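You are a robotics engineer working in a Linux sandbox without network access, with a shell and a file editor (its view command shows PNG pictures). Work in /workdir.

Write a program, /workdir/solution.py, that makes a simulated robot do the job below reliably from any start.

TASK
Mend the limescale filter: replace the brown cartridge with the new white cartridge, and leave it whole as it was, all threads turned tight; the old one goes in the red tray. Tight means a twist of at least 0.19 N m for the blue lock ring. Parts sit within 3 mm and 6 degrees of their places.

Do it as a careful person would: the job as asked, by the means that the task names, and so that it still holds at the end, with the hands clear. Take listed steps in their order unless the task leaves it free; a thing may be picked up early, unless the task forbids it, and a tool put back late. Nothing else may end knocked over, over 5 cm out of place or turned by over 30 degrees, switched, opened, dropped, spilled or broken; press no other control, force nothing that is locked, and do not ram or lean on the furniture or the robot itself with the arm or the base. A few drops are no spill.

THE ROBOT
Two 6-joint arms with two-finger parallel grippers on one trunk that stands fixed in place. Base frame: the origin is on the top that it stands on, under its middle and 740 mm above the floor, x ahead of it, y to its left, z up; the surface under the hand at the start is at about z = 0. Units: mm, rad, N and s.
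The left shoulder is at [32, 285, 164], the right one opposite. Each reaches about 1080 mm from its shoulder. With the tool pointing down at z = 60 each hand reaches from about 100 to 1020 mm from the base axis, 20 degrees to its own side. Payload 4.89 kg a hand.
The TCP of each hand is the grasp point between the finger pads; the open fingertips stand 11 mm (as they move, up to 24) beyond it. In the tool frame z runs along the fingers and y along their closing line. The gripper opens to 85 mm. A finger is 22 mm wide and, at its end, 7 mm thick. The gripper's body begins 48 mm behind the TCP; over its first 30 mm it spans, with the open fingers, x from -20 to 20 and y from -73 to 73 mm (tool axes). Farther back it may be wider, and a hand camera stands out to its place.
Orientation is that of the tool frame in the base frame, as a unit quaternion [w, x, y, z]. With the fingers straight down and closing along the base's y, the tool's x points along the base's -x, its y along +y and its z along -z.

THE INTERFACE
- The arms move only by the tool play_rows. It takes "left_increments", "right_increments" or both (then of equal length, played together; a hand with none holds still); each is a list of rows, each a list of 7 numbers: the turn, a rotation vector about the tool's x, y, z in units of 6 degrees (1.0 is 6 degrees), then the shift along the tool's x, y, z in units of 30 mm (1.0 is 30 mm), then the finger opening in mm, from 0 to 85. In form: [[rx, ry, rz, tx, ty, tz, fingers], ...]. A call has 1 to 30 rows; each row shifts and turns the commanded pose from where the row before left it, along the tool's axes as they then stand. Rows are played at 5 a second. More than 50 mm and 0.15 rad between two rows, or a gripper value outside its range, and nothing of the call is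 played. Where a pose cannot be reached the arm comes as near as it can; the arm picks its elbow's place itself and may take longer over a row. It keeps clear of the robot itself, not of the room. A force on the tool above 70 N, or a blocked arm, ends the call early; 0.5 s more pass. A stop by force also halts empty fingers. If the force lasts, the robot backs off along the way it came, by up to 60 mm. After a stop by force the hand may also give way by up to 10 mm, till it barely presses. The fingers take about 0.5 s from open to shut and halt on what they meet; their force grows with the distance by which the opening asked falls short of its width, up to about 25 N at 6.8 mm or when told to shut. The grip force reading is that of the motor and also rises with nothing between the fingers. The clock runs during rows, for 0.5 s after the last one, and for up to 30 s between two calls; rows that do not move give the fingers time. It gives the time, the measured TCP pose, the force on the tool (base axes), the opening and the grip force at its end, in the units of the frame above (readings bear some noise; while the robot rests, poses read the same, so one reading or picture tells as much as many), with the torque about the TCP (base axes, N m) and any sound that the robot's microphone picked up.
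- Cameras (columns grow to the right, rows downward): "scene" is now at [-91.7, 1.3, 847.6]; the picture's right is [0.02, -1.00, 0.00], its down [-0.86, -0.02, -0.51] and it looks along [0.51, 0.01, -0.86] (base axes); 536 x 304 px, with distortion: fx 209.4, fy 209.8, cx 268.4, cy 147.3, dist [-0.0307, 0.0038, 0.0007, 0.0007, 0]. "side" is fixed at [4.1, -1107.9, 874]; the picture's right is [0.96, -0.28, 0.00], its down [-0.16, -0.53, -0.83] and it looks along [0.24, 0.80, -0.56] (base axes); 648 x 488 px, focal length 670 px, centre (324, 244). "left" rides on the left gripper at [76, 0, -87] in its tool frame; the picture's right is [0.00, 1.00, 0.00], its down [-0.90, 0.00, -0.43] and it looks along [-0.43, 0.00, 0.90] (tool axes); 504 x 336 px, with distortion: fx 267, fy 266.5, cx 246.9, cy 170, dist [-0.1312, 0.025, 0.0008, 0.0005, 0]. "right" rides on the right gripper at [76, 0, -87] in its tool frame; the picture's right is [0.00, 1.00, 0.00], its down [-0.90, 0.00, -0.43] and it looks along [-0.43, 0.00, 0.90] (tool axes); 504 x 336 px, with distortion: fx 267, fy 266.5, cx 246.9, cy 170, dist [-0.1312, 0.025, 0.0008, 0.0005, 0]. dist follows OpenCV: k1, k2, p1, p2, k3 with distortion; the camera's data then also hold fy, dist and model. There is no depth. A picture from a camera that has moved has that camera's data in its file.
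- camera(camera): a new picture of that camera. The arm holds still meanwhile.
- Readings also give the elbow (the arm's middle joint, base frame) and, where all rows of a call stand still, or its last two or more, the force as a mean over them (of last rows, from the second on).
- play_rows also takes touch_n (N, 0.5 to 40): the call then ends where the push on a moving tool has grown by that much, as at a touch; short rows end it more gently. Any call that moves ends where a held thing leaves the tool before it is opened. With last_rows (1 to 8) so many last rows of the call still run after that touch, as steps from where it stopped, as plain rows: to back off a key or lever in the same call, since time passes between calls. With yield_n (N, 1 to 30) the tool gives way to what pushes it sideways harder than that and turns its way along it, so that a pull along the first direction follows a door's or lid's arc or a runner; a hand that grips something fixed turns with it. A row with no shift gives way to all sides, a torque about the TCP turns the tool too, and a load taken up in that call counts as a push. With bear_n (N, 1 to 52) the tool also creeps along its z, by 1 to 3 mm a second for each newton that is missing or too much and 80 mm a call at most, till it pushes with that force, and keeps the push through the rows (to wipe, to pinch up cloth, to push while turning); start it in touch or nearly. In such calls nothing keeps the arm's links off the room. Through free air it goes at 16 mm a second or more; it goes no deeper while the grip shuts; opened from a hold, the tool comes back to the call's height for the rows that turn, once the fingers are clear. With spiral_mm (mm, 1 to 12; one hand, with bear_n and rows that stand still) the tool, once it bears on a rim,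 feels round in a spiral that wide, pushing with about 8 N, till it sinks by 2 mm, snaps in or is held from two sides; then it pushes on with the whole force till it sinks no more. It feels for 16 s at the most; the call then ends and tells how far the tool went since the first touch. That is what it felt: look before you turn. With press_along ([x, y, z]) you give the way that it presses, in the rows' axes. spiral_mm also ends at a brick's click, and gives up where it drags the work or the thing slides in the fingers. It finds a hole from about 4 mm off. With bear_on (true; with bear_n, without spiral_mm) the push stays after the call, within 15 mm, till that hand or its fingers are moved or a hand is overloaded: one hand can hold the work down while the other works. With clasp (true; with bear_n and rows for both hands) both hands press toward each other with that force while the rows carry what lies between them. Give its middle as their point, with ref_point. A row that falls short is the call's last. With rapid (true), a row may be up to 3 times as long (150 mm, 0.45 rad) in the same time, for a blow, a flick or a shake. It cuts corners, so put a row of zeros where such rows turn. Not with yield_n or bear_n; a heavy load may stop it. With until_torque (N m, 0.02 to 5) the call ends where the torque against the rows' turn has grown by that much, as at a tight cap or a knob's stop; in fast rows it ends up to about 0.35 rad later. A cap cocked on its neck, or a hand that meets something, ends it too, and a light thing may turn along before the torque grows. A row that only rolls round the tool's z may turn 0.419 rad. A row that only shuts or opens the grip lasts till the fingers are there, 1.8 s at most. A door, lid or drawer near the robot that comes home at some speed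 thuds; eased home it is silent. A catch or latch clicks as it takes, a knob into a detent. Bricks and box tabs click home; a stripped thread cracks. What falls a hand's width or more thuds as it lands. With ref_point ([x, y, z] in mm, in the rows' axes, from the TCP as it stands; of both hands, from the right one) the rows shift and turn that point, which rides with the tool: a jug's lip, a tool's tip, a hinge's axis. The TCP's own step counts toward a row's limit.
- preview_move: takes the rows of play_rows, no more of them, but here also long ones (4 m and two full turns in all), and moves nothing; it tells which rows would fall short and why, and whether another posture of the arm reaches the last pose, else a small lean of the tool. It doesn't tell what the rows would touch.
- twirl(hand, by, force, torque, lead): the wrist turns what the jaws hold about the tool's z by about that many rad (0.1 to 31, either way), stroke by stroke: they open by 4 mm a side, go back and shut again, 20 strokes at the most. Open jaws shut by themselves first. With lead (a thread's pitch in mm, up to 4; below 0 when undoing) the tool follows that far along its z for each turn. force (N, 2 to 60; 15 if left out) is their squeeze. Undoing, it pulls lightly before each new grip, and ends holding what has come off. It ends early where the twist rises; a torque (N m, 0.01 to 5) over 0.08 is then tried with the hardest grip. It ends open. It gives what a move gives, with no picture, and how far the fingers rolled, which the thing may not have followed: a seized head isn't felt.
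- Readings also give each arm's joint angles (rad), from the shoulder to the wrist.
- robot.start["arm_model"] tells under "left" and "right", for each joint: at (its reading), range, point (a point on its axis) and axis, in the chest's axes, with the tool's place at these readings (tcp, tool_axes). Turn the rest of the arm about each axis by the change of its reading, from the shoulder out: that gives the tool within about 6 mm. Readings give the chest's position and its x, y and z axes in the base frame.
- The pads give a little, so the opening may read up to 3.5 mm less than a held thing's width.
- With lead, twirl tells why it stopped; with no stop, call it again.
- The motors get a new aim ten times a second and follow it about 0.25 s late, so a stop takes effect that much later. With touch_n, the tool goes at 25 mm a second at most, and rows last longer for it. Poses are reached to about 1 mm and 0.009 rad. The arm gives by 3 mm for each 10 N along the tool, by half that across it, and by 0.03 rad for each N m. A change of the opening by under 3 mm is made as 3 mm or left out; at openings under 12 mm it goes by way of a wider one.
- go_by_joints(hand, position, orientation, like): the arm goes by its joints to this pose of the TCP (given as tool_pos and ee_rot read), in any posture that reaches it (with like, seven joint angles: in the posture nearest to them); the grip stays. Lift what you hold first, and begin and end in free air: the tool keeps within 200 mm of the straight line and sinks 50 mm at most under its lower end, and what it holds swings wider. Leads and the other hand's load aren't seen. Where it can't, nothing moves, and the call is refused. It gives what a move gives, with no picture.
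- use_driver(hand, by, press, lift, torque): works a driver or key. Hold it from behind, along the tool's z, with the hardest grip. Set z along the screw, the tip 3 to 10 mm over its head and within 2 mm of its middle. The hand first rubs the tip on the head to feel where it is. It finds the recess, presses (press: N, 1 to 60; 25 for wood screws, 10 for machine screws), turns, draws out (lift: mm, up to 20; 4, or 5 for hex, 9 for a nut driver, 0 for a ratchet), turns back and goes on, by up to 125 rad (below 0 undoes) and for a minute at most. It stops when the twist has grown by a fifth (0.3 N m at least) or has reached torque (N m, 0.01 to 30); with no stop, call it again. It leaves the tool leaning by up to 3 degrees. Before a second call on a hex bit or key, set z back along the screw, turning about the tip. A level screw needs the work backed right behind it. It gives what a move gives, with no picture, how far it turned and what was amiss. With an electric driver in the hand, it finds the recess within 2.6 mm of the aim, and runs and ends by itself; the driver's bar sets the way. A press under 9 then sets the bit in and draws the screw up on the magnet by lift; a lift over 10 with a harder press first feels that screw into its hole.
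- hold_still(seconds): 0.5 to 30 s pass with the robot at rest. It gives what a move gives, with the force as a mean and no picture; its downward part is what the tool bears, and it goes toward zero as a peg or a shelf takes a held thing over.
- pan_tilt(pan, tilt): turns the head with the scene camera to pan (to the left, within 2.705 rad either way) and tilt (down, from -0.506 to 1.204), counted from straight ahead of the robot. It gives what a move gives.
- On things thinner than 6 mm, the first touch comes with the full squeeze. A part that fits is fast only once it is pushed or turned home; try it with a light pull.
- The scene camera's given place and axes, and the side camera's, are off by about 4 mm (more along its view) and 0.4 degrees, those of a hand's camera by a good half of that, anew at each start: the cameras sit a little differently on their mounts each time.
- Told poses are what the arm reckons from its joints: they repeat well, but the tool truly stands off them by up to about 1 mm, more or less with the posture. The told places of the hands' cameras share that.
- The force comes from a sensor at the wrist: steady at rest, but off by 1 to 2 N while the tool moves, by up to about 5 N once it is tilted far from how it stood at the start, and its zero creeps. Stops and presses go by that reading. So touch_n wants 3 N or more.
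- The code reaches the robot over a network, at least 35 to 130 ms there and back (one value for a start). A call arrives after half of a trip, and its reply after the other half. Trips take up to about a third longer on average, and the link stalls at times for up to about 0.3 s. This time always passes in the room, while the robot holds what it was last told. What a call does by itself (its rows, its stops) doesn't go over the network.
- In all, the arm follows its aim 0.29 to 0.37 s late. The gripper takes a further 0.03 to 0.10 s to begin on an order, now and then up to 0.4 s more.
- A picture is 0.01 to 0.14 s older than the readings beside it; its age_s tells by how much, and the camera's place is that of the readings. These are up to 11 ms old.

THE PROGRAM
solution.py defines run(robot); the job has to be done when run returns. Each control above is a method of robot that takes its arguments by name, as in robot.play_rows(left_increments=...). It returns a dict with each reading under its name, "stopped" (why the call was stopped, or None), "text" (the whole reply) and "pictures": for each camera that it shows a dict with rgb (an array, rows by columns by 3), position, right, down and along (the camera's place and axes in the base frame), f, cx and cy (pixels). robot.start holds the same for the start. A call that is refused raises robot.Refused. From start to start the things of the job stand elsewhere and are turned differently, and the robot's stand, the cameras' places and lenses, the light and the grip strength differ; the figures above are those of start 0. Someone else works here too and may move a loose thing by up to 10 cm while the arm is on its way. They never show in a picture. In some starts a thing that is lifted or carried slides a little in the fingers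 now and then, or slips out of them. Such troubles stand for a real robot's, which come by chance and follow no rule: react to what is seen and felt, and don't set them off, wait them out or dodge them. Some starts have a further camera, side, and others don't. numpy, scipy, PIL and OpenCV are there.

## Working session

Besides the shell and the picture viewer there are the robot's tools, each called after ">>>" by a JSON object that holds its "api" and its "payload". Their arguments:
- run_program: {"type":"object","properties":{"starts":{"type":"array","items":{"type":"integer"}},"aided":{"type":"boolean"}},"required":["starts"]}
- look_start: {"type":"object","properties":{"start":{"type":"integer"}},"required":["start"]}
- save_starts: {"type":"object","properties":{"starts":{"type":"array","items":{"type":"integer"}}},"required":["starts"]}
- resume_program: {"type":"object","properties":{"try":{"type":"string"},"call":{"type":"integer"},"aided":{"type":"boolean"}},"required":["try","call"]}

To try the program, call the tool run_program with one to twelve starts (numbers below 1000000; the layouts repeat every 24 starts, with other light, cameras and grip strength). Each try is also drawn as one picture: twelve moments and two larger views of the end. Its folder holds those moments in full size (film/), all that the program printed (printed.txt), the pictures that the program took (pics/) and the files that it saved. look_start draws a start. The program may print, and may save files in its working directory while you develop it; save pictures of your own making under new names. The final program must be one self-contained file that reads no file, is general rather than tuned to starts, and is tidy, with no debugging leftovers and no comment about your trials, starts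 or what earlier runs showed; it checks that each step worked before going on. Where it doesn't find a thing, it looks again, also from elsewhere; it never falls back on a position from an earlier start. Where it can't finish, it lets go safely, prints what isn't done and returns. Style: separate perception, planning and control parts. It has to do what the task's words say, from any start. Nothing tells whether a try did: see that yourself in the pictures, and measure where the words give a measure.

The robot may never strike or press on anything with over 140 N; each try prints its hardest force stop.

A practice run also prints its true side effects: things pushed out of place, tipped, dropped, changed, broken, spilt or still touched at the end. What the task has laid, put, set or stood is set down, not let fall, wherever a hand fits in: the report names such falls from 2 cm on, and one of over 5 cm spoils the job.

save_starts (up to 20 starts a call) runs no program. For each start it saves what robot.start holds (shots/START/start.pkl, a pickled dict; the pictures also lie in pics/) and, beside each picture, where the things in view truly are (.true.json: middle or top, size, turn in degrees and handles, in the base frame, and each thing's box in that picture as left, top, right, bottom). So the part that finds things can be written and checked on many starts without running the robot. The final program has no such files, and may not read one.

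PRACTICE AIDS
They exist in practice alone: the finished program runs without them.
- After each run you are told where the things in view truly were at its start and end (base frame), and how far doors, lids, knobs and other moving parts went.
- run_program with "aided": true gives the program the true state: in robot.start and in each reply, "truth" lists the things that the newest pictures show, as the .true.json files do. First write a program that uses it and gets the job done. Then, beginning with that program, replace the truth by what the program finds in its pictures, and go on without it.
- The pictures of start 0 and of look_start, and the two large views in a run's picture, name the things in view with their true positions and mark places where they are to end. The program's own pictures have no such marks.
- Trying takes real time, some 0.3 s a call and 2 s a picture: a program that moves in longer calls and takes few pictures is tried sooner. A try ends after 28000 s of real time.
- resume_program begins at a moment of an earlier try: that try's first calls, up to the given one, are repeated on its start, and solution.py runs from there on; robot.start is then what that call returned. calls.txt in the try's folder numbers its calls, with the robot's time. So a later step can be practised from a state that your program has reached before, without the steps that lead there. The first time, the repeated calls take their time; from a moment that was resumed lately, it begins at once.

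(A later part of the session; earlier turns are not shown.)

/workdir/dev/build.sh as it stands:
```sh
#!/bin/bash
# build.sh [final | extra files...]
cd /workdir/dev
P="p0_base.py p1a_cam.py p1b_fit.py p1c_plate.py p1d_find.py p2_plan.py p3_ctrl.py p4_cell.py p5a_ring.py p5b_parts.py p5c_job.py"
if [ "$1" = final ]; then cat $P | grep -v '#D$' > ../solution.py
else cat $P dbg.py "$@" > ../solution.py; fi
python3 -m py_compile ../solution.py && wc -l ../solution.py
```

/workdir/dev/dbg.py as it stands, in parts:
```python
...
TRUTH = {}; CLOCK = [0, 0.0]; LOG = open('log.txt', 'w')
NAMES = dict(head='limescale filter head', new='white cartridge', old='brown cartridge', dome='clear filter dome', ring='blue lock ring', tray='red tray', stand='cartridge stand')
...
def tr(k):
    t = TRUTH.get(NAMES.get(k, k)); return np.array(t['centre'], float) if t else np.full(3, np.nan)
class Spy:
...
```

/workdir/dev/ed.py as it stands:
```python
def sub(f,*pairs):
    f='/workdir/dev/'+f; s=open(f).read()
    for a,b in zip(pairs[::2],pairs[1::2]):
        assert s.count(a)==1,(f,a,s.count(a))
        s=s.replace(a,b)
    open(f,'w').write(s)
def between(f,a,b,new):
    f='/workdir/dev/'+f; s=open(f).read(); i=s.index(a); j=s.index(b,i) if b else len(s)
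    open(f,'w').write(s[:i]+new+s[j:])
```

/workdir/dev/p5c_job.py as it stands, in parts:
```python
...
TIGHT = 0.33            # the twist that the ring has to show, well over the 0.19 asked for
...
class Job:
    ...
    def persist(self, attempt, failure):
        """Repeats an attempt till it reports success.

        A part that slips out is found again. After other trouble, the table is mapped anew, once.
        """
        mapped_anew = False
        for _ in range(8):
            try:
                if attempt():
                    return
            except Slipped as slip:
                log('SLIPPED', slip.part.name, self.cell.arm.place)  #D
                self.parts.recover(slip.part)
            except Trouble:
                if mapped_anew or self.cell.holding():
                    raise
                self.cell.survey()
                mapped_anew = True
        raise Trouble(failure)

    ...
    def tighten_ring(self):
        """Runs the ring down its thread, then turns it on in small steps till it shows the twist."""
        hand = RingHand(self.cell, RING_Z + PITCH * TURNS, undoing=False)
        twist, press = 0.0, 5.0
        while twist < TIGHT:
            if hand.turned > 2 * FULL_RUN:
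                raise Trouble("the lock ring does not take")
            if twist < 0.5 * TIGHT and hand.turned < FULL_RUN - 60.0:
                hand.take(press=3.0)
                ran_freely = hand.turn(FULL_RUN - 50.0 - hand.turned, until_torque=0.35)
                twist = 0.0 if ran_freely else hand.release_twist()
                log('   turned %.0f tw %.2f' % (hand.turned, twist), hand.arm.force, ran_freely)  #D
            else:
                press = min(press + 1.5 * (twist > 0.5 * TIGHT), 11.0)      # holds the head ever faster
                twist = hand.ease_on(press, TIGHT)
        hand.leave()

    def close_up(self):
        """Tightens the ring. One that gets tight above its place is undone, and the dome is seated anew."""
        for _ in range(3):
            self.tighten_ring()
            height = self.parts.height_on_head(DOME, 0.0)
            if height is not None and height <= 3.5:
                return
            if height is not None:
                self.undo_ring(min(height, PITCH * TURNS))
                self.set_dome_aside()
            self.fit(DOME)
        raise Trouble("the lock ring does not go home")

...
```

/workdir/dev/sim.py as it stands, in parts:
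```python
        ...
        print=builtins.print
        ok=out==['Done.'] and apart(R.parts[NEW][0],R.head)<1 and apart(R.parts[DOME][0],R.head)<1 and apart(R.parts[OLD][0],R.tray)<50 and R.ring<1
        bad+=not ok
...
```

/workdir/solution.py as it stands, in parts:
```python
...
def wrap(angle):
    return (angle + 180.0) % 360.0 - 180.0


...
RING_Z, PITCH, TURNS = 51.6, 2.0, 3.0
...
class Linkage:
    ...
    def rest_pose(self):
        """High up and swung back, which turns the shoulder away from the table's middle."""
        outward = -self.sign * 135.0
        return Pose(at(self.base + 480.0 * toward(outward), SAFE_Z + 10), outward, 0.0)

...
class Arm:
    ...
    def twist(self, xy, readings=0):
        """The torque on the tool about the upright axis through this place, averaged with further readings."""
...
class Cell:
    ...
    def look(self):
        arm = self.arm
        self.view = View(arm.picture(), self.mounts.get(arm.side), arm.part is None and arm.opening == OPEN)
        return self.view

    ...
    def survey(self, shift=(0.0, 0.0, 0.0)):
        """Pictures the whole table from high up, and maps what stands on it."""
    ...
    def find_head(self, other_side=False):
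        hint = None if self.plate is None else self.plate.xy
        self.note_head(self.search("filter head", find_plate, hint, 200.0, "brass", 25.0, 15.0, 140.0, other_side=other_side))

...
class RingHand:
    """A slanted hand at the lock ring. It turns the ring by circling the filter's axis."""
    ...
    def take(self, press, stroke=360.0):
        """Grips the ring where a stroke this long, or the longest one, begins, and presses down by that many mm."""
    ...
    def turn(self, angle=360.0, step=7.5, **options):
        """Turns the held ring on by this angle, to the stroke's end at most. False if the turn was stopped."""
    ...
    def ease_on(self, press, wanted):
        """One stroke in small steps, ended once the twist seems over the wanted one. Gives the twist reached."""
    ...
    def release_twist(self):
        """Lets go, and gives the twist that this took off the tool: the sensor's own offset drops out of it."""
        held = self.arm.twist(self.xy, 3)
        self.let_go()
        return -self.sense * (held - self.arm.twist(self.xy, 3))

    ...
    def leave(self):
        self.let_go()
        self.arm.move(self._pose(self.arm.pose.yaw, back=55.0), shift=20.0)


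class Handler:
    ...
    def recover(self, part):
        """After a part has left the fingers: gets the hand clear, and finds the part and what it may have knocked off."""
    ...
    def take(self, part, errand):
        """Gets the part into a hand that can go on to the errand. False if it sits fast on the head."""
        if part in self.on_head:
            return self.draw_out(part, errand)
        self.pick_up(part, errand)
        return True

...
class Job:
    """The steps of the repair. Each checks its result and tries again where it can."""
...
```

>>> {"api": "run_program", "payload": {"starts": [252,253,254,255,256,257,258,259,260,261,262,263]}}

```text
start 252: the program ran to its end; ended at 666 s after 467 calls; force stops 0; side effects: none; picture: runs/031_start252/film.png
truly, at the start (base frame, mm): limescale filter head middle [235.0, 96.0, 29.0], turned -152.0 degrees; white cartridge middle [309.0, 263.0, 46.0], turned -70.0 degrees; clear filter dome middle [235.0, 96.0, 85.0], turned -152.0 degrees; blue lock ring middle [235.0, 96.0, 52.0], turned -152.0 degrees; brown cartridge middle [235.0, 96.0, 80.0], turned -152.0 degrees; scale scrap top [278.0, -247.0, 4.0], turned -66.0 degrees; limescale filter leaflet middle [589.0, -259.0, 133.0], turned -85.0 degrees; blue pyjama top middle [549.0, 468.0, 23.0], its own corners (two of the hem, then the upper outer ends) [[460.0, 448.0, 2.0], [530.0, 389.0, 15.0], [604.0, 380.0, 11.0], [514.0, 569.0, 1.0]], the middle of its top edge [656.0, 434.0, 14.0], 24% lying open
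truly, at the end (base frame, mm): limescale filter head middle [235.0, 95.0, 29.0], turned -152.0 degrees; white cartridge middle [234.0, 95.0, 80.0], turned -70.0 degrees; clear filter dome middle [235.0, 95.0, 85.0], turned -150.0 degrees; blue lock ring middle [235.0, 95.0, 52.0], turned -89.0 degrees; brown cartridge middle [278.0, -247.0, 42.0], turned -152.0 degrees; scale scrap top [278.0, -247.0, 4.0], turned -66.0 degrees; muddy handkerchief middle [-253.0, -732.0, 21.0], its own corners [[-133.0, -652.0, 21.0], [-326.0, -612.0, 21.0], [-367.0, -807.0, 21.0], [-174.0, -847.0, 21.0]], 100% lying open
Done.

start 253: the program ran to its end; ended at 694 s after 469 calls; force stops 0; side effects: none; picture: runs/031_start253/film.png
truly, at the start (base frame, mm): limescale filter head middle [219.0, 83.0, 29.0], turned -115.0 degrees; white cartridge middle [234.0, 242.0, 46.0], turned 162.0 degrees; clear filter dome middle [219.0, 83.0, 85.0], turned -115.0 degrees; blue lock ring middle [219.0, 83.0, 52.0], turned -115.0 degrees; brown cartridge middle [219.0, 83.0, 80.0], turned -115.0 degrees; scale scrap top [220.0, -144.0, 4.0], turned -92.0 degrees; limescale filter leaflet middle [506.0, -298.0, 133.0], turned -101.0 degrees; blue pyjama top middle [499.0, 468.0, 23.0], its own corners (two of the hem, then the upper outer ends) [[410.0, 448.0, 2.0], [480.0, 389.0, 15.0], [554.0, 380.0, 11.0], [464.0, 569.0, 1.0]], the middle of its top edge [606.0, 434.0, 14.0], 24% lying open
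truly, at the end (base frame, mm): limescale filter head middle [218.0, 83.0, 29.0], turned -116.0 degrees; white cartridge middle [219.0, 82.0, 80.0], turned 161.0 degrees; clear filter dome middle [218.0, 83.0, 85.0], turned -116.0 degrees; blue lock ring middle [218.0, 83.0, 52.0], turned -49.0 degrees; brown cartridge middle [219.0, -144.0, 42.0], turned -112.0 degrees; scale scrap top [220.0, -144.0, 4.0], turned -92.0 degrees; muddy handkerchief middle [-303.0, -732.0, 21.0], its own corners [[-183.0, -652.0, 21.0], [-376.0, -612.0, 21.0], [-417.0, -807.0, 21.0], [-224.0, -847.0, 21.0]], 100% lying open
Done.

start 254: the program ran to its end; ended at 1062 s after 715 calls; force stops 0; side effects: none; picture: runs/031_start254/film.png
truly, at the start (base frame, mm): limescale filter head middle [77.0, -125.0, 29.0], turned 133.0 degrees; white cartridge middle [310.0, -118.0, 14.0], turned 40.0 degrees; clear filter dome middle [77.0, -125.0, 85.0], turned 133.0 degrees; blue lock ring middle [77.0, -125.0, 52.0], turned 133.0 degrees; brown cartridge middle [77.0, -125.0, 80.0], turned 133.0 degrees; scale scrap top [-4.0, 194.0, 4.0], turned 130.0 degrees; blue pyjama top middle [296.0, -506.0, 23.0], its own corners (two of the hem, then the upper outer ends) [[345.0, -430.0, 2.0], [254.0, -438.0, 15.0], [195.0, -484.0, 11.0], [393.0, -553.0, 1.0]], the middle of its top edge [197.0, -559.0, 14.0], 24% lying open; cartridge stand middle [397.0, -164.0, 10.0], turned 129.0 degrees; yellow soap middle [474.0, 57.0, 11.0], turned 144.0 degrees
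truly, at the end (base frame, mm): limescale filter head middle [78.0, -123.0, 29.0], turned 134.0 degrees; white cartridge middle [78.0, -124.0, 80.0], turned 33.0 degrees; clear filter dome middle [77.0, -124.0, 85.0], turned 134.0 degrees; blue lock ring middle [78.0, -123.0, 52.0], turned -163.0 degrees; brown cartridge middle [-4.0, 193.0, 42.0], turned 134.0 degrees; scale scrap top [-4.0, 194.0, 4.0], turned 130.0 degrees; damp guest towel middle [-265.0, 685.0, 35.0], its own corners [[-307.0, 599.0, 23.0], [-198.0, 631.0, 23.0], [-218.0, 862.0, 23.0], [-408.0, 692.0, 24.0]], 49% lying open
Done.

start 255: the program ran to its end; ended at 817 s after 548 calls; force stops 0; side effects: none; picture: runs/031_start255/film.png
truly, at the start (base frame, mm): limescale filter head middle [306.0, -38.0, 29.0], turned -82.0 degrees; white cartridge middle [227.0, 228.0, 14.0], turned 68.0 degrees; clear filter dome middle [306.0, -38.0, 85.0], turned -82.0 degrees; blue lock ring middle [306.0, -38.0, 52.0], turned -82.0 degrees; brown cartridge middle [306.0, -38.0, 80.0], turned -82.0 degrees; scale scrap top [292.0, -271.0, 4.0], turned -107.0 degrees; limescale filter leaflet middle [627.0, -422.0, 133.0], turned -87.0 degrees; blue pyjama top middle [599.0, 368.0, 23.0], its own corners (two of the hem, then the upper outer ends) [[510.0, 348.0, 2.0], [580.0, 289.0, 15.0], [654.0, 280.0, 11.0], [563.0, 469.0, 1.0]], the middle of its top edge [706.0, 335.0, 14.0], 24% lying open; cartridge stand middle [311.0, 172.0, 10.0], turned -105.0 degrees; red tray middle [292.0, -271.0, 15.0], turned -107.0 degrees
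truly, at the end (base frame, mm): limescale filter head middle [307.0, -38.0, 29.0], turned -83.0 degrees; white cartridge middle [307.0, -37.0, 80.0], turned 35.0 degrees; clear filter dome middle [307.0, -37.0, 85.0], turned -83.0 degrees; blue lock ring middle [307.0, -38.0, 52.0], turned -24.0 degrees; brown cartridge middle [292.0, -271.0, 42.0], turned -81.0 degrees; scale scrap top [292.0, -271.0, 4.0], turned -107.0 degrees; muddy handkerchief middle [-202.0, -832.0, 21.0], its own corners [[-83.0, -752.0, 21.0], [-276.0, -712.0, 21.0], [-317.0, -907.0, 21.0], [-124.0, -947.0, 21.0]], 100% lying open
Done.

start 256: the program ran to its end; ended at 826 s after 551 calls; force stops 0; side effects: none; picture: runs/031_start256/film.png
truly, at the start (base frame, mm): limescale filter head middle [175.0, 74.0, 29.0], turned -28.0 degrees; white cartridge middle [152.0, 219.0, 46.0], turned -38.0 degrees; clear filter dome middle [175.0, 74.0, 85.0], turned -28.0 degrees; blue lock ring middle [175.0, 74.0, 52.0], turned -28.0 degrees; brown cartridge middle [175.0, 74.0, 80.0], turned -28.0 degrees; scale scrap top [85.0, -231.0, 4.0], turned -79.0 degrees; blue pyjama top middle [399.0, 418.0, 23.0], its own corners (two of the hem, then the upper outer ends) [[310.0, 398.0, 2.0], [380.0, 339.0, 15.0], [454.0, 330.0, 11.0], [364.0, 519.0, 1.0]], the middle of its top edge [506.0, 384.0, 14.0], 24% lying open; limescale filter leaflet middle [419.0, -329.0, 133.0], turned -87.0 degrees
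truly, at the end (base frame, mm): limescale filter head middle [177.0, 74.0, 29.0], turned -28.0 degrees; white cartridge middle [177.0, 74.0, 80.0], turned -38.0 degrees; clear filter dome middle [178.0, 74.0, 85.0], turned -30.0 degrees; blue lock ring middle [177.0, 74.0, 52.0], turned 29.0 degrees; brown cartridge middle [84.0, -232.0, 42.0], turned -29.0 degrees; scale scrap top [85.0, -231.0, 4.0], turned -79.0 degrees; muddy handkerchief middle [-403.0, -782.0, 21.0], its own corners [[-283.0, -702.0, 21.0], [-476.0, -662.0, 21.0], [-517.0, -857.0, 21.0], [-324.0, -897.0, 21.0]], 100% lying open; damp guest towel middle [-48.0, -822.0, 35.0], its own corners [[43.0, -791.0, 23.0], [-56.0, -736.0, 23.0], [-206.0, -914.0, 23.0], [49.0, -928.0, 24.0]], 49% lying open
Done.

start 257: the program ran to its end; ended at 694 s after 474 calls; force stops 0; side effects: none; picture: runs/031_start257/film.png
truly, at the start (base frame, mm): limescale filter head middle [210.0, -87.0, 29.0], turned -66.0 degrees; white cartridge middle [254.0, 242.0, 46.0], turned -1.0 degrees; clear filter dome middle [210.0, -87.0, 85.0], turned -66.0 degrees; blue lock ring middle [210.0, -87.0, 52.0], turned -66.0 degrees; brown cartridge middle [210.0, -87.0, 80.0], turned -66.0 degrees; scale scrap top [243.0, -288.0, 4.0], turned -68.0 degrees; limescale filter leaflet middle [521.0, -353.0, 133.0], turned -98.0 degrees; cartridge stand middle [259.0, 188.0, 10.0], turned -54.0 degrees
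truly, at the end (base frame, mm): limescale filter head middle [209.0, -88.0, 29.0], turned -68.0 degrees; white cartridge middle [209.0, -88.0, 80.0], turned -2.0 degrees; clear filter dome middle [209.0, -88.0, 85.0], turned -73.0 degrees; blue lock ring middle [209.0, -88.0, 52.0], turned 53.0 degrees; brown cartridge middle [242.0, -289.0, 42.0], turned -68.0 degrees; scale scrap top [243.0, -288.0, 4.0], turned -68.0 degrees; muddy handkerchief middle [-302.0, -782.0, 21.0], its own corners [[-183.0, -702.0, 21.0], [-376.0, -662.0, 21.0], [-417.0, -857.0, 21.0], [-224.0, -897.0, 21.0]], 100% lying open
Done.

start 258: the program ran to its end; ended at 726 s after 489 calls; force stops 0; side effects: none; picture: runs/031_start258/film.png
truly, at the start (base frame, mm): limescale filter head middle [225.0, 40.0, 29.0], turned -36.0 degrees; white cartridge middle [201.0, 232.0, 46.0], turned 60.0 degrees; clear filter dome middle [225.0, 40.0, 85.0], turned -36.0 degrees; blue lock ring middle [225.0, 40.0, 52.0], turned -36.0 degrees; brown cartridge middle [225.0, 40.0, 80.0], turned -36.0 degrees; scale scrap top [227.0, -246.0, 4.0], turned -81.0 degrees; blue pyjama top middle [449.0, 368.0, 23.0], its own corners (two of the hem, then the upper outer ends) [[360.0, 348.0, 2.0], [430.0, 289.0, 15.0], [504.0, 280.0, 11.0], [414.0, 469.0, 1.0]], the middle of its top edge [556.0, 334.0, 14.0], 24% lying open; limescale filter leaflet middle [487.0, -397.0, 133.0], turned -86.0 degrees; cartridge stand middle [189.0, 194.0, 10.0], turned -86.0 degrees
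truly, at the end (base frame, mm): limescale filter head middle [223.0, 39.0, 29.0], turned -38.0 degrees; white cartridge middle [223.0, 40.0, 80.0], turned 59.0 degrees; clear filter dome middle [224.0, 38.0, 85.0], turned -37.0 degrees; blue lock ring middle [223.0, 39.0, 52.0], turned 6.0 degrees; brown cartridge middle [226.0, -247.0, 42.0], turned -36.0 degrees; scale scrap top [227.0, -246.0, 4.0], turned -81.0 degrees; muddy handkerchief middle [-353.0, -832.0, 21.0], its own corners [[-233.0, -752.0, 21.0], [-426.0, -712.0, 21.0], [-467.0, -907.0, 21.0], [-274.0, -947.0, 21.0]], 100% lying open
Done.

start 259: the program ran to its end; ended at 734 s after 544 calls; force stops 0; side effects: none; picture: runs/031_start259/film.png
truly, at the start (base frame, mm): limescale filter head middle [297.0, -36.0, 29.0], turned -60.0 degrees; white cartridge middle [245.0, 271.0, 38.0], turned 59.0 degrees; clear filter dome middle [297.0, -36.0, 85.0], turned -60.0 degrees; blue lock ring middle [297.0, -36.0, 52.0], turned -60.0 degrees; brown cartridge middle [297.0, -36.0, 80.0], turned -60.0 degrees; scale scrap top [236.0, -306.0, 4.0], turned -109.0 degrees; limescale filter leaflet middle [480.0, -363.0, 133.0], turned -86.0 degrees; blue pyjama top middle [498.0, 418.0, 23.0], its own corners (two of the hem, then the upper outer ends) [[410.0, 398.0, 2.0], [480.0, 339.0, 15.0], [554.0, 330.0, 11.0], [463.0, 519.0, 1.0]], the middle of its top edge [606.0, 385.0, 14.0], 24% lying open; red tray middle [236.0, -306.0, 15.0], turned -109.0 degrees
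truly, at the end (base frame, mm): limescale filter head middle [297.0, -36.0, 29.0], turned -60.0 degrees; white cartridge middle [297.0, -37.0, 80.0], turned 57.0 degrees; clear filter dome middle [297.0, -36.0, 85.0], turned -60.0 degrees; blue lock ring middle [297.0, -36.0, 52.0], turned -5.0 degrees; brown cartridge middle [235.0, -306.0, 42.0], turned -74.0 degrees; scale scrap top [236.0, -306.0, 4.0], turned -109.0 degrees; muddy handkerchief middle [-302.0, -782.0, 21.0], its own corners [[-183.0, -702.0, 21.0], [-376.0, -662.0, 21.0], [-417.0, -857.0, 21.0], [-224.0, -897.0, 21.0]], 100% lying open
Done.

start 260: the program ran to its end; ended at 863 s after 609 calls; force stops 0; side effects: none; picture: runs/031_start260/film.png
truly, at the start (base frame, mm): limescale filter head middle [250.0, 23.0, 29.0], turned -106.0 degrees; white cartridge middle [112.0, 113.0, 14.0], turned 161.0 degrees; clear filter dome middle [250.0, 23.0, 85.0], turned -106.0 degrees; blue lock ring middle [250.0, 23.0, 52.0], turned -106.0 degrees; brown cartridge middle [250.0, 23.0, 80.0], turned -106.0 degrees; scale scrap top [229.0, -335.0, 4.0], turned -122.0 degrees; limescale filter leaflet middle [464.0, -360.0, 133.0], turned -96.0 degrees; blue pyjama top middle [449.0, 368.0, 23.0], its own corners (two of the hem, then the upper outer ends) [[360.0, 348.0, 2.0], [430.0, 289.0, 15.0], [504.0, 280.0, 11.0], [414.0, 469.0, 1.0]], the middle of its top edge [556.0, 334.0, 14.0], 24% lying open
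truly, at the end (base frame, mm): limescale filter head middle [251.0, 24.0, 29.0], turned -105.0 degrees; white cartridge middle [251.0, 24.0, 80.0], turned 111.0 degrees; clear filter dome middle [251.0, 24.0, 85.0], turned -97.0 degrees; blue lock ring middle [251.0, 24.0, 52.0], turned -34.0 degrees; brown cartridge middle [228.0, -335.0, 42.0], turned -131.0 degrees; scale scrap top [229.0, -335.0, 4.0], turned -122.0 degrees; muddy handkerchief middle [-353.0, -832.0, 21.0], its own corners [[-233.0, -752.0, 21.0], [-426.0, -712.0, 21.0], [-467.0, -907.0, 21.0], [-274.0, -947.0, 21.0]], 100% lying open
Done.

start 261: the program ran to its end; ended at 721 s after 497 calls; force stops 0; side effects: none; picture: runs/031_start261/film.png
truly, at the start (base frame, mm): limescale filter head middle [169.0, 20.0, 29.0], turned -118.0 degrees; white cartridge middle [293.0, 182.0, 14.0], turned -93.0 degrees; clear filter dome middle [169.0, 20.0, 85.0], turned -118.0 degrees; blue lock ring middle [169.0, 20.0, 52.0], turned -118.0 degrees; brown cartridge middle [169.0, 20.0, 80.0], turned -118.0 degrees; scale scrap top [259.0, -285.0, 4.0], turned -107.0 degrees; blue pyjama top middle [499.0, 368.0, 23.0], its own corners (two of the hem, then the upper outer ends) [[410.0, 348.0, 2.0], [480.0, 289.0, 15.0], [554.0, 280.0, 11.0], [464.0, 469.0, 1.0]], the middle of its top edge [606.0, 334.0, 14.0], 24% lying open; limescale filter leaflet middle [504.0, -359.0, 133.0], turned -94.0 degrees; cartridge stand middle [187.0, 204.0, 10.0], turned -63.0 degrees
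truly, at the end (base frame, mm): limescale filter head middle [168.0, 19.0, 29.0], turned -119.0 degrees; white cartridge middle [167.0, 18.0, 80.0], turned -157.0 degrees; clear filter dome middle [167.0, 18.0, 85.0], turned -121.0 degrees; blue lock ring middle [168.0, 19.0, 52.0], turned -60.0 degrees; brown cartridge middle [258.0, -286.0, 42.0], turned -118.0 degrees; scale scrap top [259.0, -285.0, 4.0], turned -107.0 degrees; muddy handkerchief middle [-303.0, -832.0, 21.0], its own corners [[-183.0, -752.0, 21.0], [-376.0, -712.0, 21.0], [-417.0, -907.0, 21.0], [-224.0, -947.0, 21.0]], 100% lying open
Done.

start 262: the program ran to its end; ended at 890 s after 599 calls; force stops 0; side effects: none; picture: runs/031_start262/film.png
truly, at the start (base frame, mm): limescale filter head middle [212.0, 85.0, 29.0], turned -134.0 degrees; white cartridge middle [196.0, 276.0, 46.0], turned -175.0 degrees; clear filter dome middle [212.0, 85.0, 85.0], turned -134.0 degrees; blue lock ring middle [212.0, 85.0, 52.0], turned -134.0 degrees; brown cartridge middle [212.0, 85.0, 80.0], turned -134.0 degrees; scale scrap top [251.0, -166.0, 4.0], turned -94.0 degrees; blue pyjama top middle [499.0, 468.0, 23.0], its own corners (two of the hem, then the upper outer ends) [[410.0, 448.0, 2.0], [480.0, 389.0, 15.0], [554.0, 380.0, 11.0], [464.0, 569.0, 1.0]], the middle of its top edge [606.0, 434.0, 14.0], 24% lying open; limescale filter leaflet middle [527.0, -317.0, 133.0], turned -84.0 degrees; cartridge stand middle [224.0, 271.0, 10.0], turned -114.0 degrees
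truly, at the end (base frame, mm): limescale filter head middle [213.0, 85.0, 29.0], turned -135.0 degrees; white cartridge middle [213.0, 85.0, 80.0], turned -176.0 degrees; clear filter dome middle [213.0, 85.0, 85.0], turned -135.0 degrees; blue lock ring middle [213.0, 85.0, 52.0], turned -76.0 degrees; brown cartridge middle [251.0, -167.0, 42.0], turned -135.0 degrees; scale scrap top [251.0, -166.0, 4.0], turned -94.0 degrees; muddy handkerchief middle [-303.0, -732.0, 21.0], its own corners [[-183.0, -652.0, 21.0], [-376.0, -612.0, 21.0], [-417.0, -807.0, 21.0], [-224.0, -847.0, 21.0]], 100% lying open
Done.

start 263: the program ran to its end; ended at 718 s after 460 calls; force stops 0; side effects: none; picture: runs/031_start263/film.png
truly, at the start (base frame, mm): limescale filter head middle [238.0, 82.0, 29.0], turned -135.0 degrees; white cartridge middle [225.0, 283.0, 46.0], turned 33.0 degrees; clear filter dome middle [238.0, 82.0, 85.0], turned -135.0 degrees; blue lock ring middle [238.0, 82.0, 52.0], turned -135.0 degrees; brown cartridge middle [238.0, 82.0, 80.0], turned -135.0 degrees; scale scrap top [234.0, -244.0, 4.0], turned -108.0 degrees; blue pyjama top middle [499.0, 418.0, 23.0], its own corners (two of the hem, then the upper outer ends) [[410.0, 398.0, 2.0], [480.0, 339.0, 15.0], [554.0, 330.0, 11.0], [464.0, 519.0, 1.0]], the middle of its top edge [606.0, 384.0, 14.0], 24% lying open; limescale filter leaflet middle [494.0, -339.0, 133.0], turned -96.0 degrees; red tray middle [234.0, -244.0, 15.0], turned -108.0 degrees
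truly, at the end (base frame, mm): limescale filter head middle [237.0, 84.0, 29.0], turned -137.0 degrees; white cartridge middle [237.0, 84.0, 80.0], turned 31.0 degrees; clear filter dome middle [237.0, 84.0, 85.0], turned -136.0 degrees; blue lock ring middle [237.0, 84.0, 52.0], turned -74.0 degrees; brown cartridge middle [234.0, -244.0, 42.0], turned -135.0 degrees; scale scrap top [234.0, -244.0, 4.0], turned -108.0 degrees; muddy handkerchief middle [-303.0, -782.0, 21.0], its own corners [[-183.0, -702.0, 21.0], [-376.0, -662.0, 21.0], [-417.0, -857.0, 21.0], [-224.0, -897.0, 21.0]], 100% lying open
Done.
```

```bash
cd /workdir; cd dev; cat > x5.py <<'E'
def run(robot):
    robot = Spy(robot); job = Job(robot); cell = job.cell
    for side, arm in cell.arms.items(): arm.pose = arm.pose._replace(yaw=cell.planner.links[side].rest_pose().yaw)
    cell.survey(); cell.find_head()
    hand = RingHand(cell, RING_Z, undoing=False)
    def yaws(): cell.look(); return wrap(TRUTH[NAMES['ring']]['yaw'] - TRUTH[NAMES['head']]['yaw']), TRUTH[NAMES['head']]['yaw'], tr('ring')[2]
    print('before', yaws())
    hand.take(9.0)
    for i in range(20):
        hand.turn(2.0, step=2.0); t = hand.arm.twist(hand.xy, 3) - hand.idle
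        print('%.0f %.2f' % (hand.turned, t), yaws())
        if t > 0.75: break
    print('release %.2f' % hand.release_twist(), yaws()); hand.leave()
E
./build.sh x5.py; tail -1 ../runs/030_start246/calls.txt ../runs/031_start257/calls.txt 2>/dev/null || for r in 030_start246 031_start257; do tail -n1 ../runs/$r/calls.txt; done
```

```text
2091 ../solution.py
549 837.3 s play_rows
474 693.7 s play_rows
```

>>> {"api": "resume_program", "payload": {"try": "030_start246", "call": 549, "aided": true}}

```text
start 246: the program ran to its end; ended at 1093 s after 217 calls; force stops 0; side effects: none; picture: runs/032_start246/film.png
truly, at the start (base frame, mm): limescale filter head middle [251.0, 40.0, 29.0], turned -117.0 degrees; white cartridge middle [384.0, 296.0, 14.0], turned -24.0 degrees; clear filter dome middle [251.0, 40.0, 85.0], turned -117.0 degrees; blue lock ring middle [251.0, 40.0, 52.0], turned -117.0 degrees; brown cartridge middle [251.0, 40.0, 80.0], turned -117.0 degrees; scale scrap top [360.0, -305.0, 4.0], turned -85.0 degrees; blue pyjama top middle [599.0, 418.0, 23.0], its own corners (two of the hem, then the upper outer ends) [[510.0, 398.0, 2.0], [580.0, 339.0, 15.0], [654.0, 330.0, 11.0], [564.0, 519.0, 1.0]], the middle of its top edge [706.0, 384.0, 14.0], 24% lying open; limescale filter leaflet middle [611.0, -327.0, 133.0], turned -75.0 degrees; red tray middle [360.0, -305.0, 15.0], turned -85.0 degrees
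truly, at the end (base frame, mm): limescale filter head middle [253.0, 39.0, 29.0], turned -121.0 degrees; white cartridge middle [253.0, 38.0, 80.0], turned 39.0 degrees; clear filter dome middle [253.0, 38.0, 85.0], turned -120.0 degrees; blue lock ring middle [253.0, 39.0, 52.0], turned -33.0 degrees; brown cartridge middle [360.0, -306.0, 42.0], turned -117.0 degrees; scale scrap top [360.0, -305.0, 4.0], turned -85.0 degrees; cartridge stand middle [314.0, 217.0, 10.0], turned -98.0 degrees; yellow soap middle [75.0, 145.0, 11.0], turned -81.0 degrees; red tray middle [360.0, -305.0, 15.0], turned -85.0 degrees
before (88.0, -119.0, np.float64(52.0))
2 0.33 (88.0, -119.0, np.float64(52.0))
4 0.36 (88.0, -119.0, np.float64(52.0))
6 0.29 (87.0, -119.0, np.float64(52.0))
8 0.43 (87.0, -119.0, np.float64(52.0))
10 0.44 (87.0, -119.0, np.float64(52.0))
12 0.32 (87.0, -119.0, np.float64(52.0))
14 0.69 (87.0, -119.0, np.float64(52.0))
16 0.84 (87.0, -119.0, np.float64(52.0))
release 0.73 (88.0, -121.0, np.float64(52.0))
```

>>> {"api": "resume_program", "payload": {"try": "031_start257", "call": 474, "aided": true}}

```text
start 257: the program ran to its end; ended at 957 s after 259 calls; force stops 0; side effects: none; picture: runs/033_start257/film.png
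truly, at the start (base frame, mm): limescale filter head middle [210.0, -87.0, 29.0], turned -66.0 degrees; white cartridge middle [254.0, 242.0, 46.0], turned -1.0 degrees; clear filter dome middle [210.0, -87.0, 85.0], turned -66.0 degrees; blue lock ring middle [210.0, -87.0, 52.0], turned -66.0 degrees; brown cartridge middle [210.0, -87.0, 80.0], turned -66.0 degrees; scale scrap top [243.0, -288.0, 4.0], turned -68.0 degrees; limescale filter leaflet middle [521.0, -353.0, 133.0], turned -98.0 degrees; cartridge stand middle [259.0, 188.0, 10.0], turned -54.0 degrees
truly, at the end (base frame, mm): limescale filter head middle [208.0, -88.0, 29.0], turned -74.0 degrees; white cartridge middle [209.0, -88.0, 80.0], turned -8.0 degrees; clear filter dome middle [209.0, -88.0, 85.0], turned -79.0 degrees; blue lock ring middle [208.0, -88.0, 52.0], turned 43.0 degrees; brown cartridge middle [242.0, -289.0, 42.0], turned -68.0 degrees; scale scrap top [243.0, -288.0, 4.0], turned -68.0 degrees; cartridge stand middle [259.0, 188.0, 10.0], turned -54.0 degrees; red tray middle [243.0, -288.0, 15.0], turned -68.0 degrees; yellow soap middle [-25.0, 145.0, 11.0], turned -81.0 degrees; muddy handkerchief middle [-302.0, -782.0, 21.0], its own corners [[-183.0, -702.0, 21.0], [-376.0, -662.0, 21.0], [-417.0, -857.0, 21.0], [-224.0, -897.0, 21.0]], 100% lying open; limescale filter leaflet middle [521.0, -353.0, 133.0], turned -98.0 degrees
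before (121.0, -68.0, np.float64(52.0))
2 0.31 (120.0, -68.0, np.float64(52.0))
4 0.32 (118.0, -68.0, np.float64(52.0))
6 0.38 (116.0, -68.0, np.float64(52.0))
8 0.52 (116.0, -68.0, np.float64(52.0))
10 0.64 (117.0, -69.0, np.float64(52.0))
12 0.70 (117.0, -69.0, np.float64(52.0))
14 0.68 (117.0, -69.0, np.float64(52.0))
16 0.64 (116.0, -69.0, np.float64(52.0))
18 0.63 (116.0, -69.0, np.float64(52.0))
20 0.53 (116.0, -69.0, np.float64(52.0))
22 0.62 (117.0, -70.0, np.float64(52.0))
24 0.59 (117.0, -70.0, np.float64(52.0))
26 0.48 (117.0, -70.0, np.float64(52.0))
28 0.52 (117.0, -70.0, np.float64(52.0))
30 0.31 (117.0, -70.0, np.float64(52.0))
32 0.21 (116.0, -70.0, np.float64(52.0))
34 0.32 (116.0, -70.0, np.float64(52.0))
36 0.28 (116.0, -70.0, np.float64(52.0))
38 0.40 (117.0, -71.0, np.float64(52.0))
40 0.57 (116.0, -72.0, np.float64(52.0))
release 0.37 (117.0, -74.0, np.float64(52.0))
```

```bash
cd /workdir/dev; python3 - <<'E'
from ed import *
sub('p5c_job.py','''                self.parts.recover(slip.part)
''','''                print(f"Note: {slip}; fetching it.")
                self.parts.recover(slip.part)
''','''then turns it on in small steps till it shows the twist."""''','''then turns it on in small steps till it is tight. Gives the twist reached."""''',
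'''                twist = hand.ease_on(press, TIGHT)
        hand.leave()
''','''                twist = hand.ease_on(press, TIGHT)
        hand.leave()
        return twist
''','''            self.tighten_ring()
''','''            twist = self.tighten_ring()
''','''            if height is not None and height <= 3.5:
                return
''','''            if height is not None and height <= 3.5:
                print(f"The lock ring is home, tightened with {twist:.2f} N m.")
                return
''')
sub('sim.py',"ok=out==['Done.']","ok=out[-1:]==['Done.']")
E
./build.sh final; python3 lint.py; OMP_NUM_THREADS=1 python3 sim.py 1 5 0.15 0.02 | cut -c1-60; cp ../solution.py solution_v034.py
```

```text
2017 ../solution.py
undefined set()
unused []
attrs {'append'}
long []
1 ok  420 calls 521s cpu 3s L5 leaf 66 267 left 0 [424. -17.
2 ok  419 calls 555s cpu 3s L19 leaf 54 76 left 11 [365.  -2
3 ok  509 calls 615s cpu 4s L18 leaf 49 80 left 2 [ 320. -10
4 ok  358 calls 487s cpu 3s L15 leaf 45 75 left 11 [486. -94
bad 0
```

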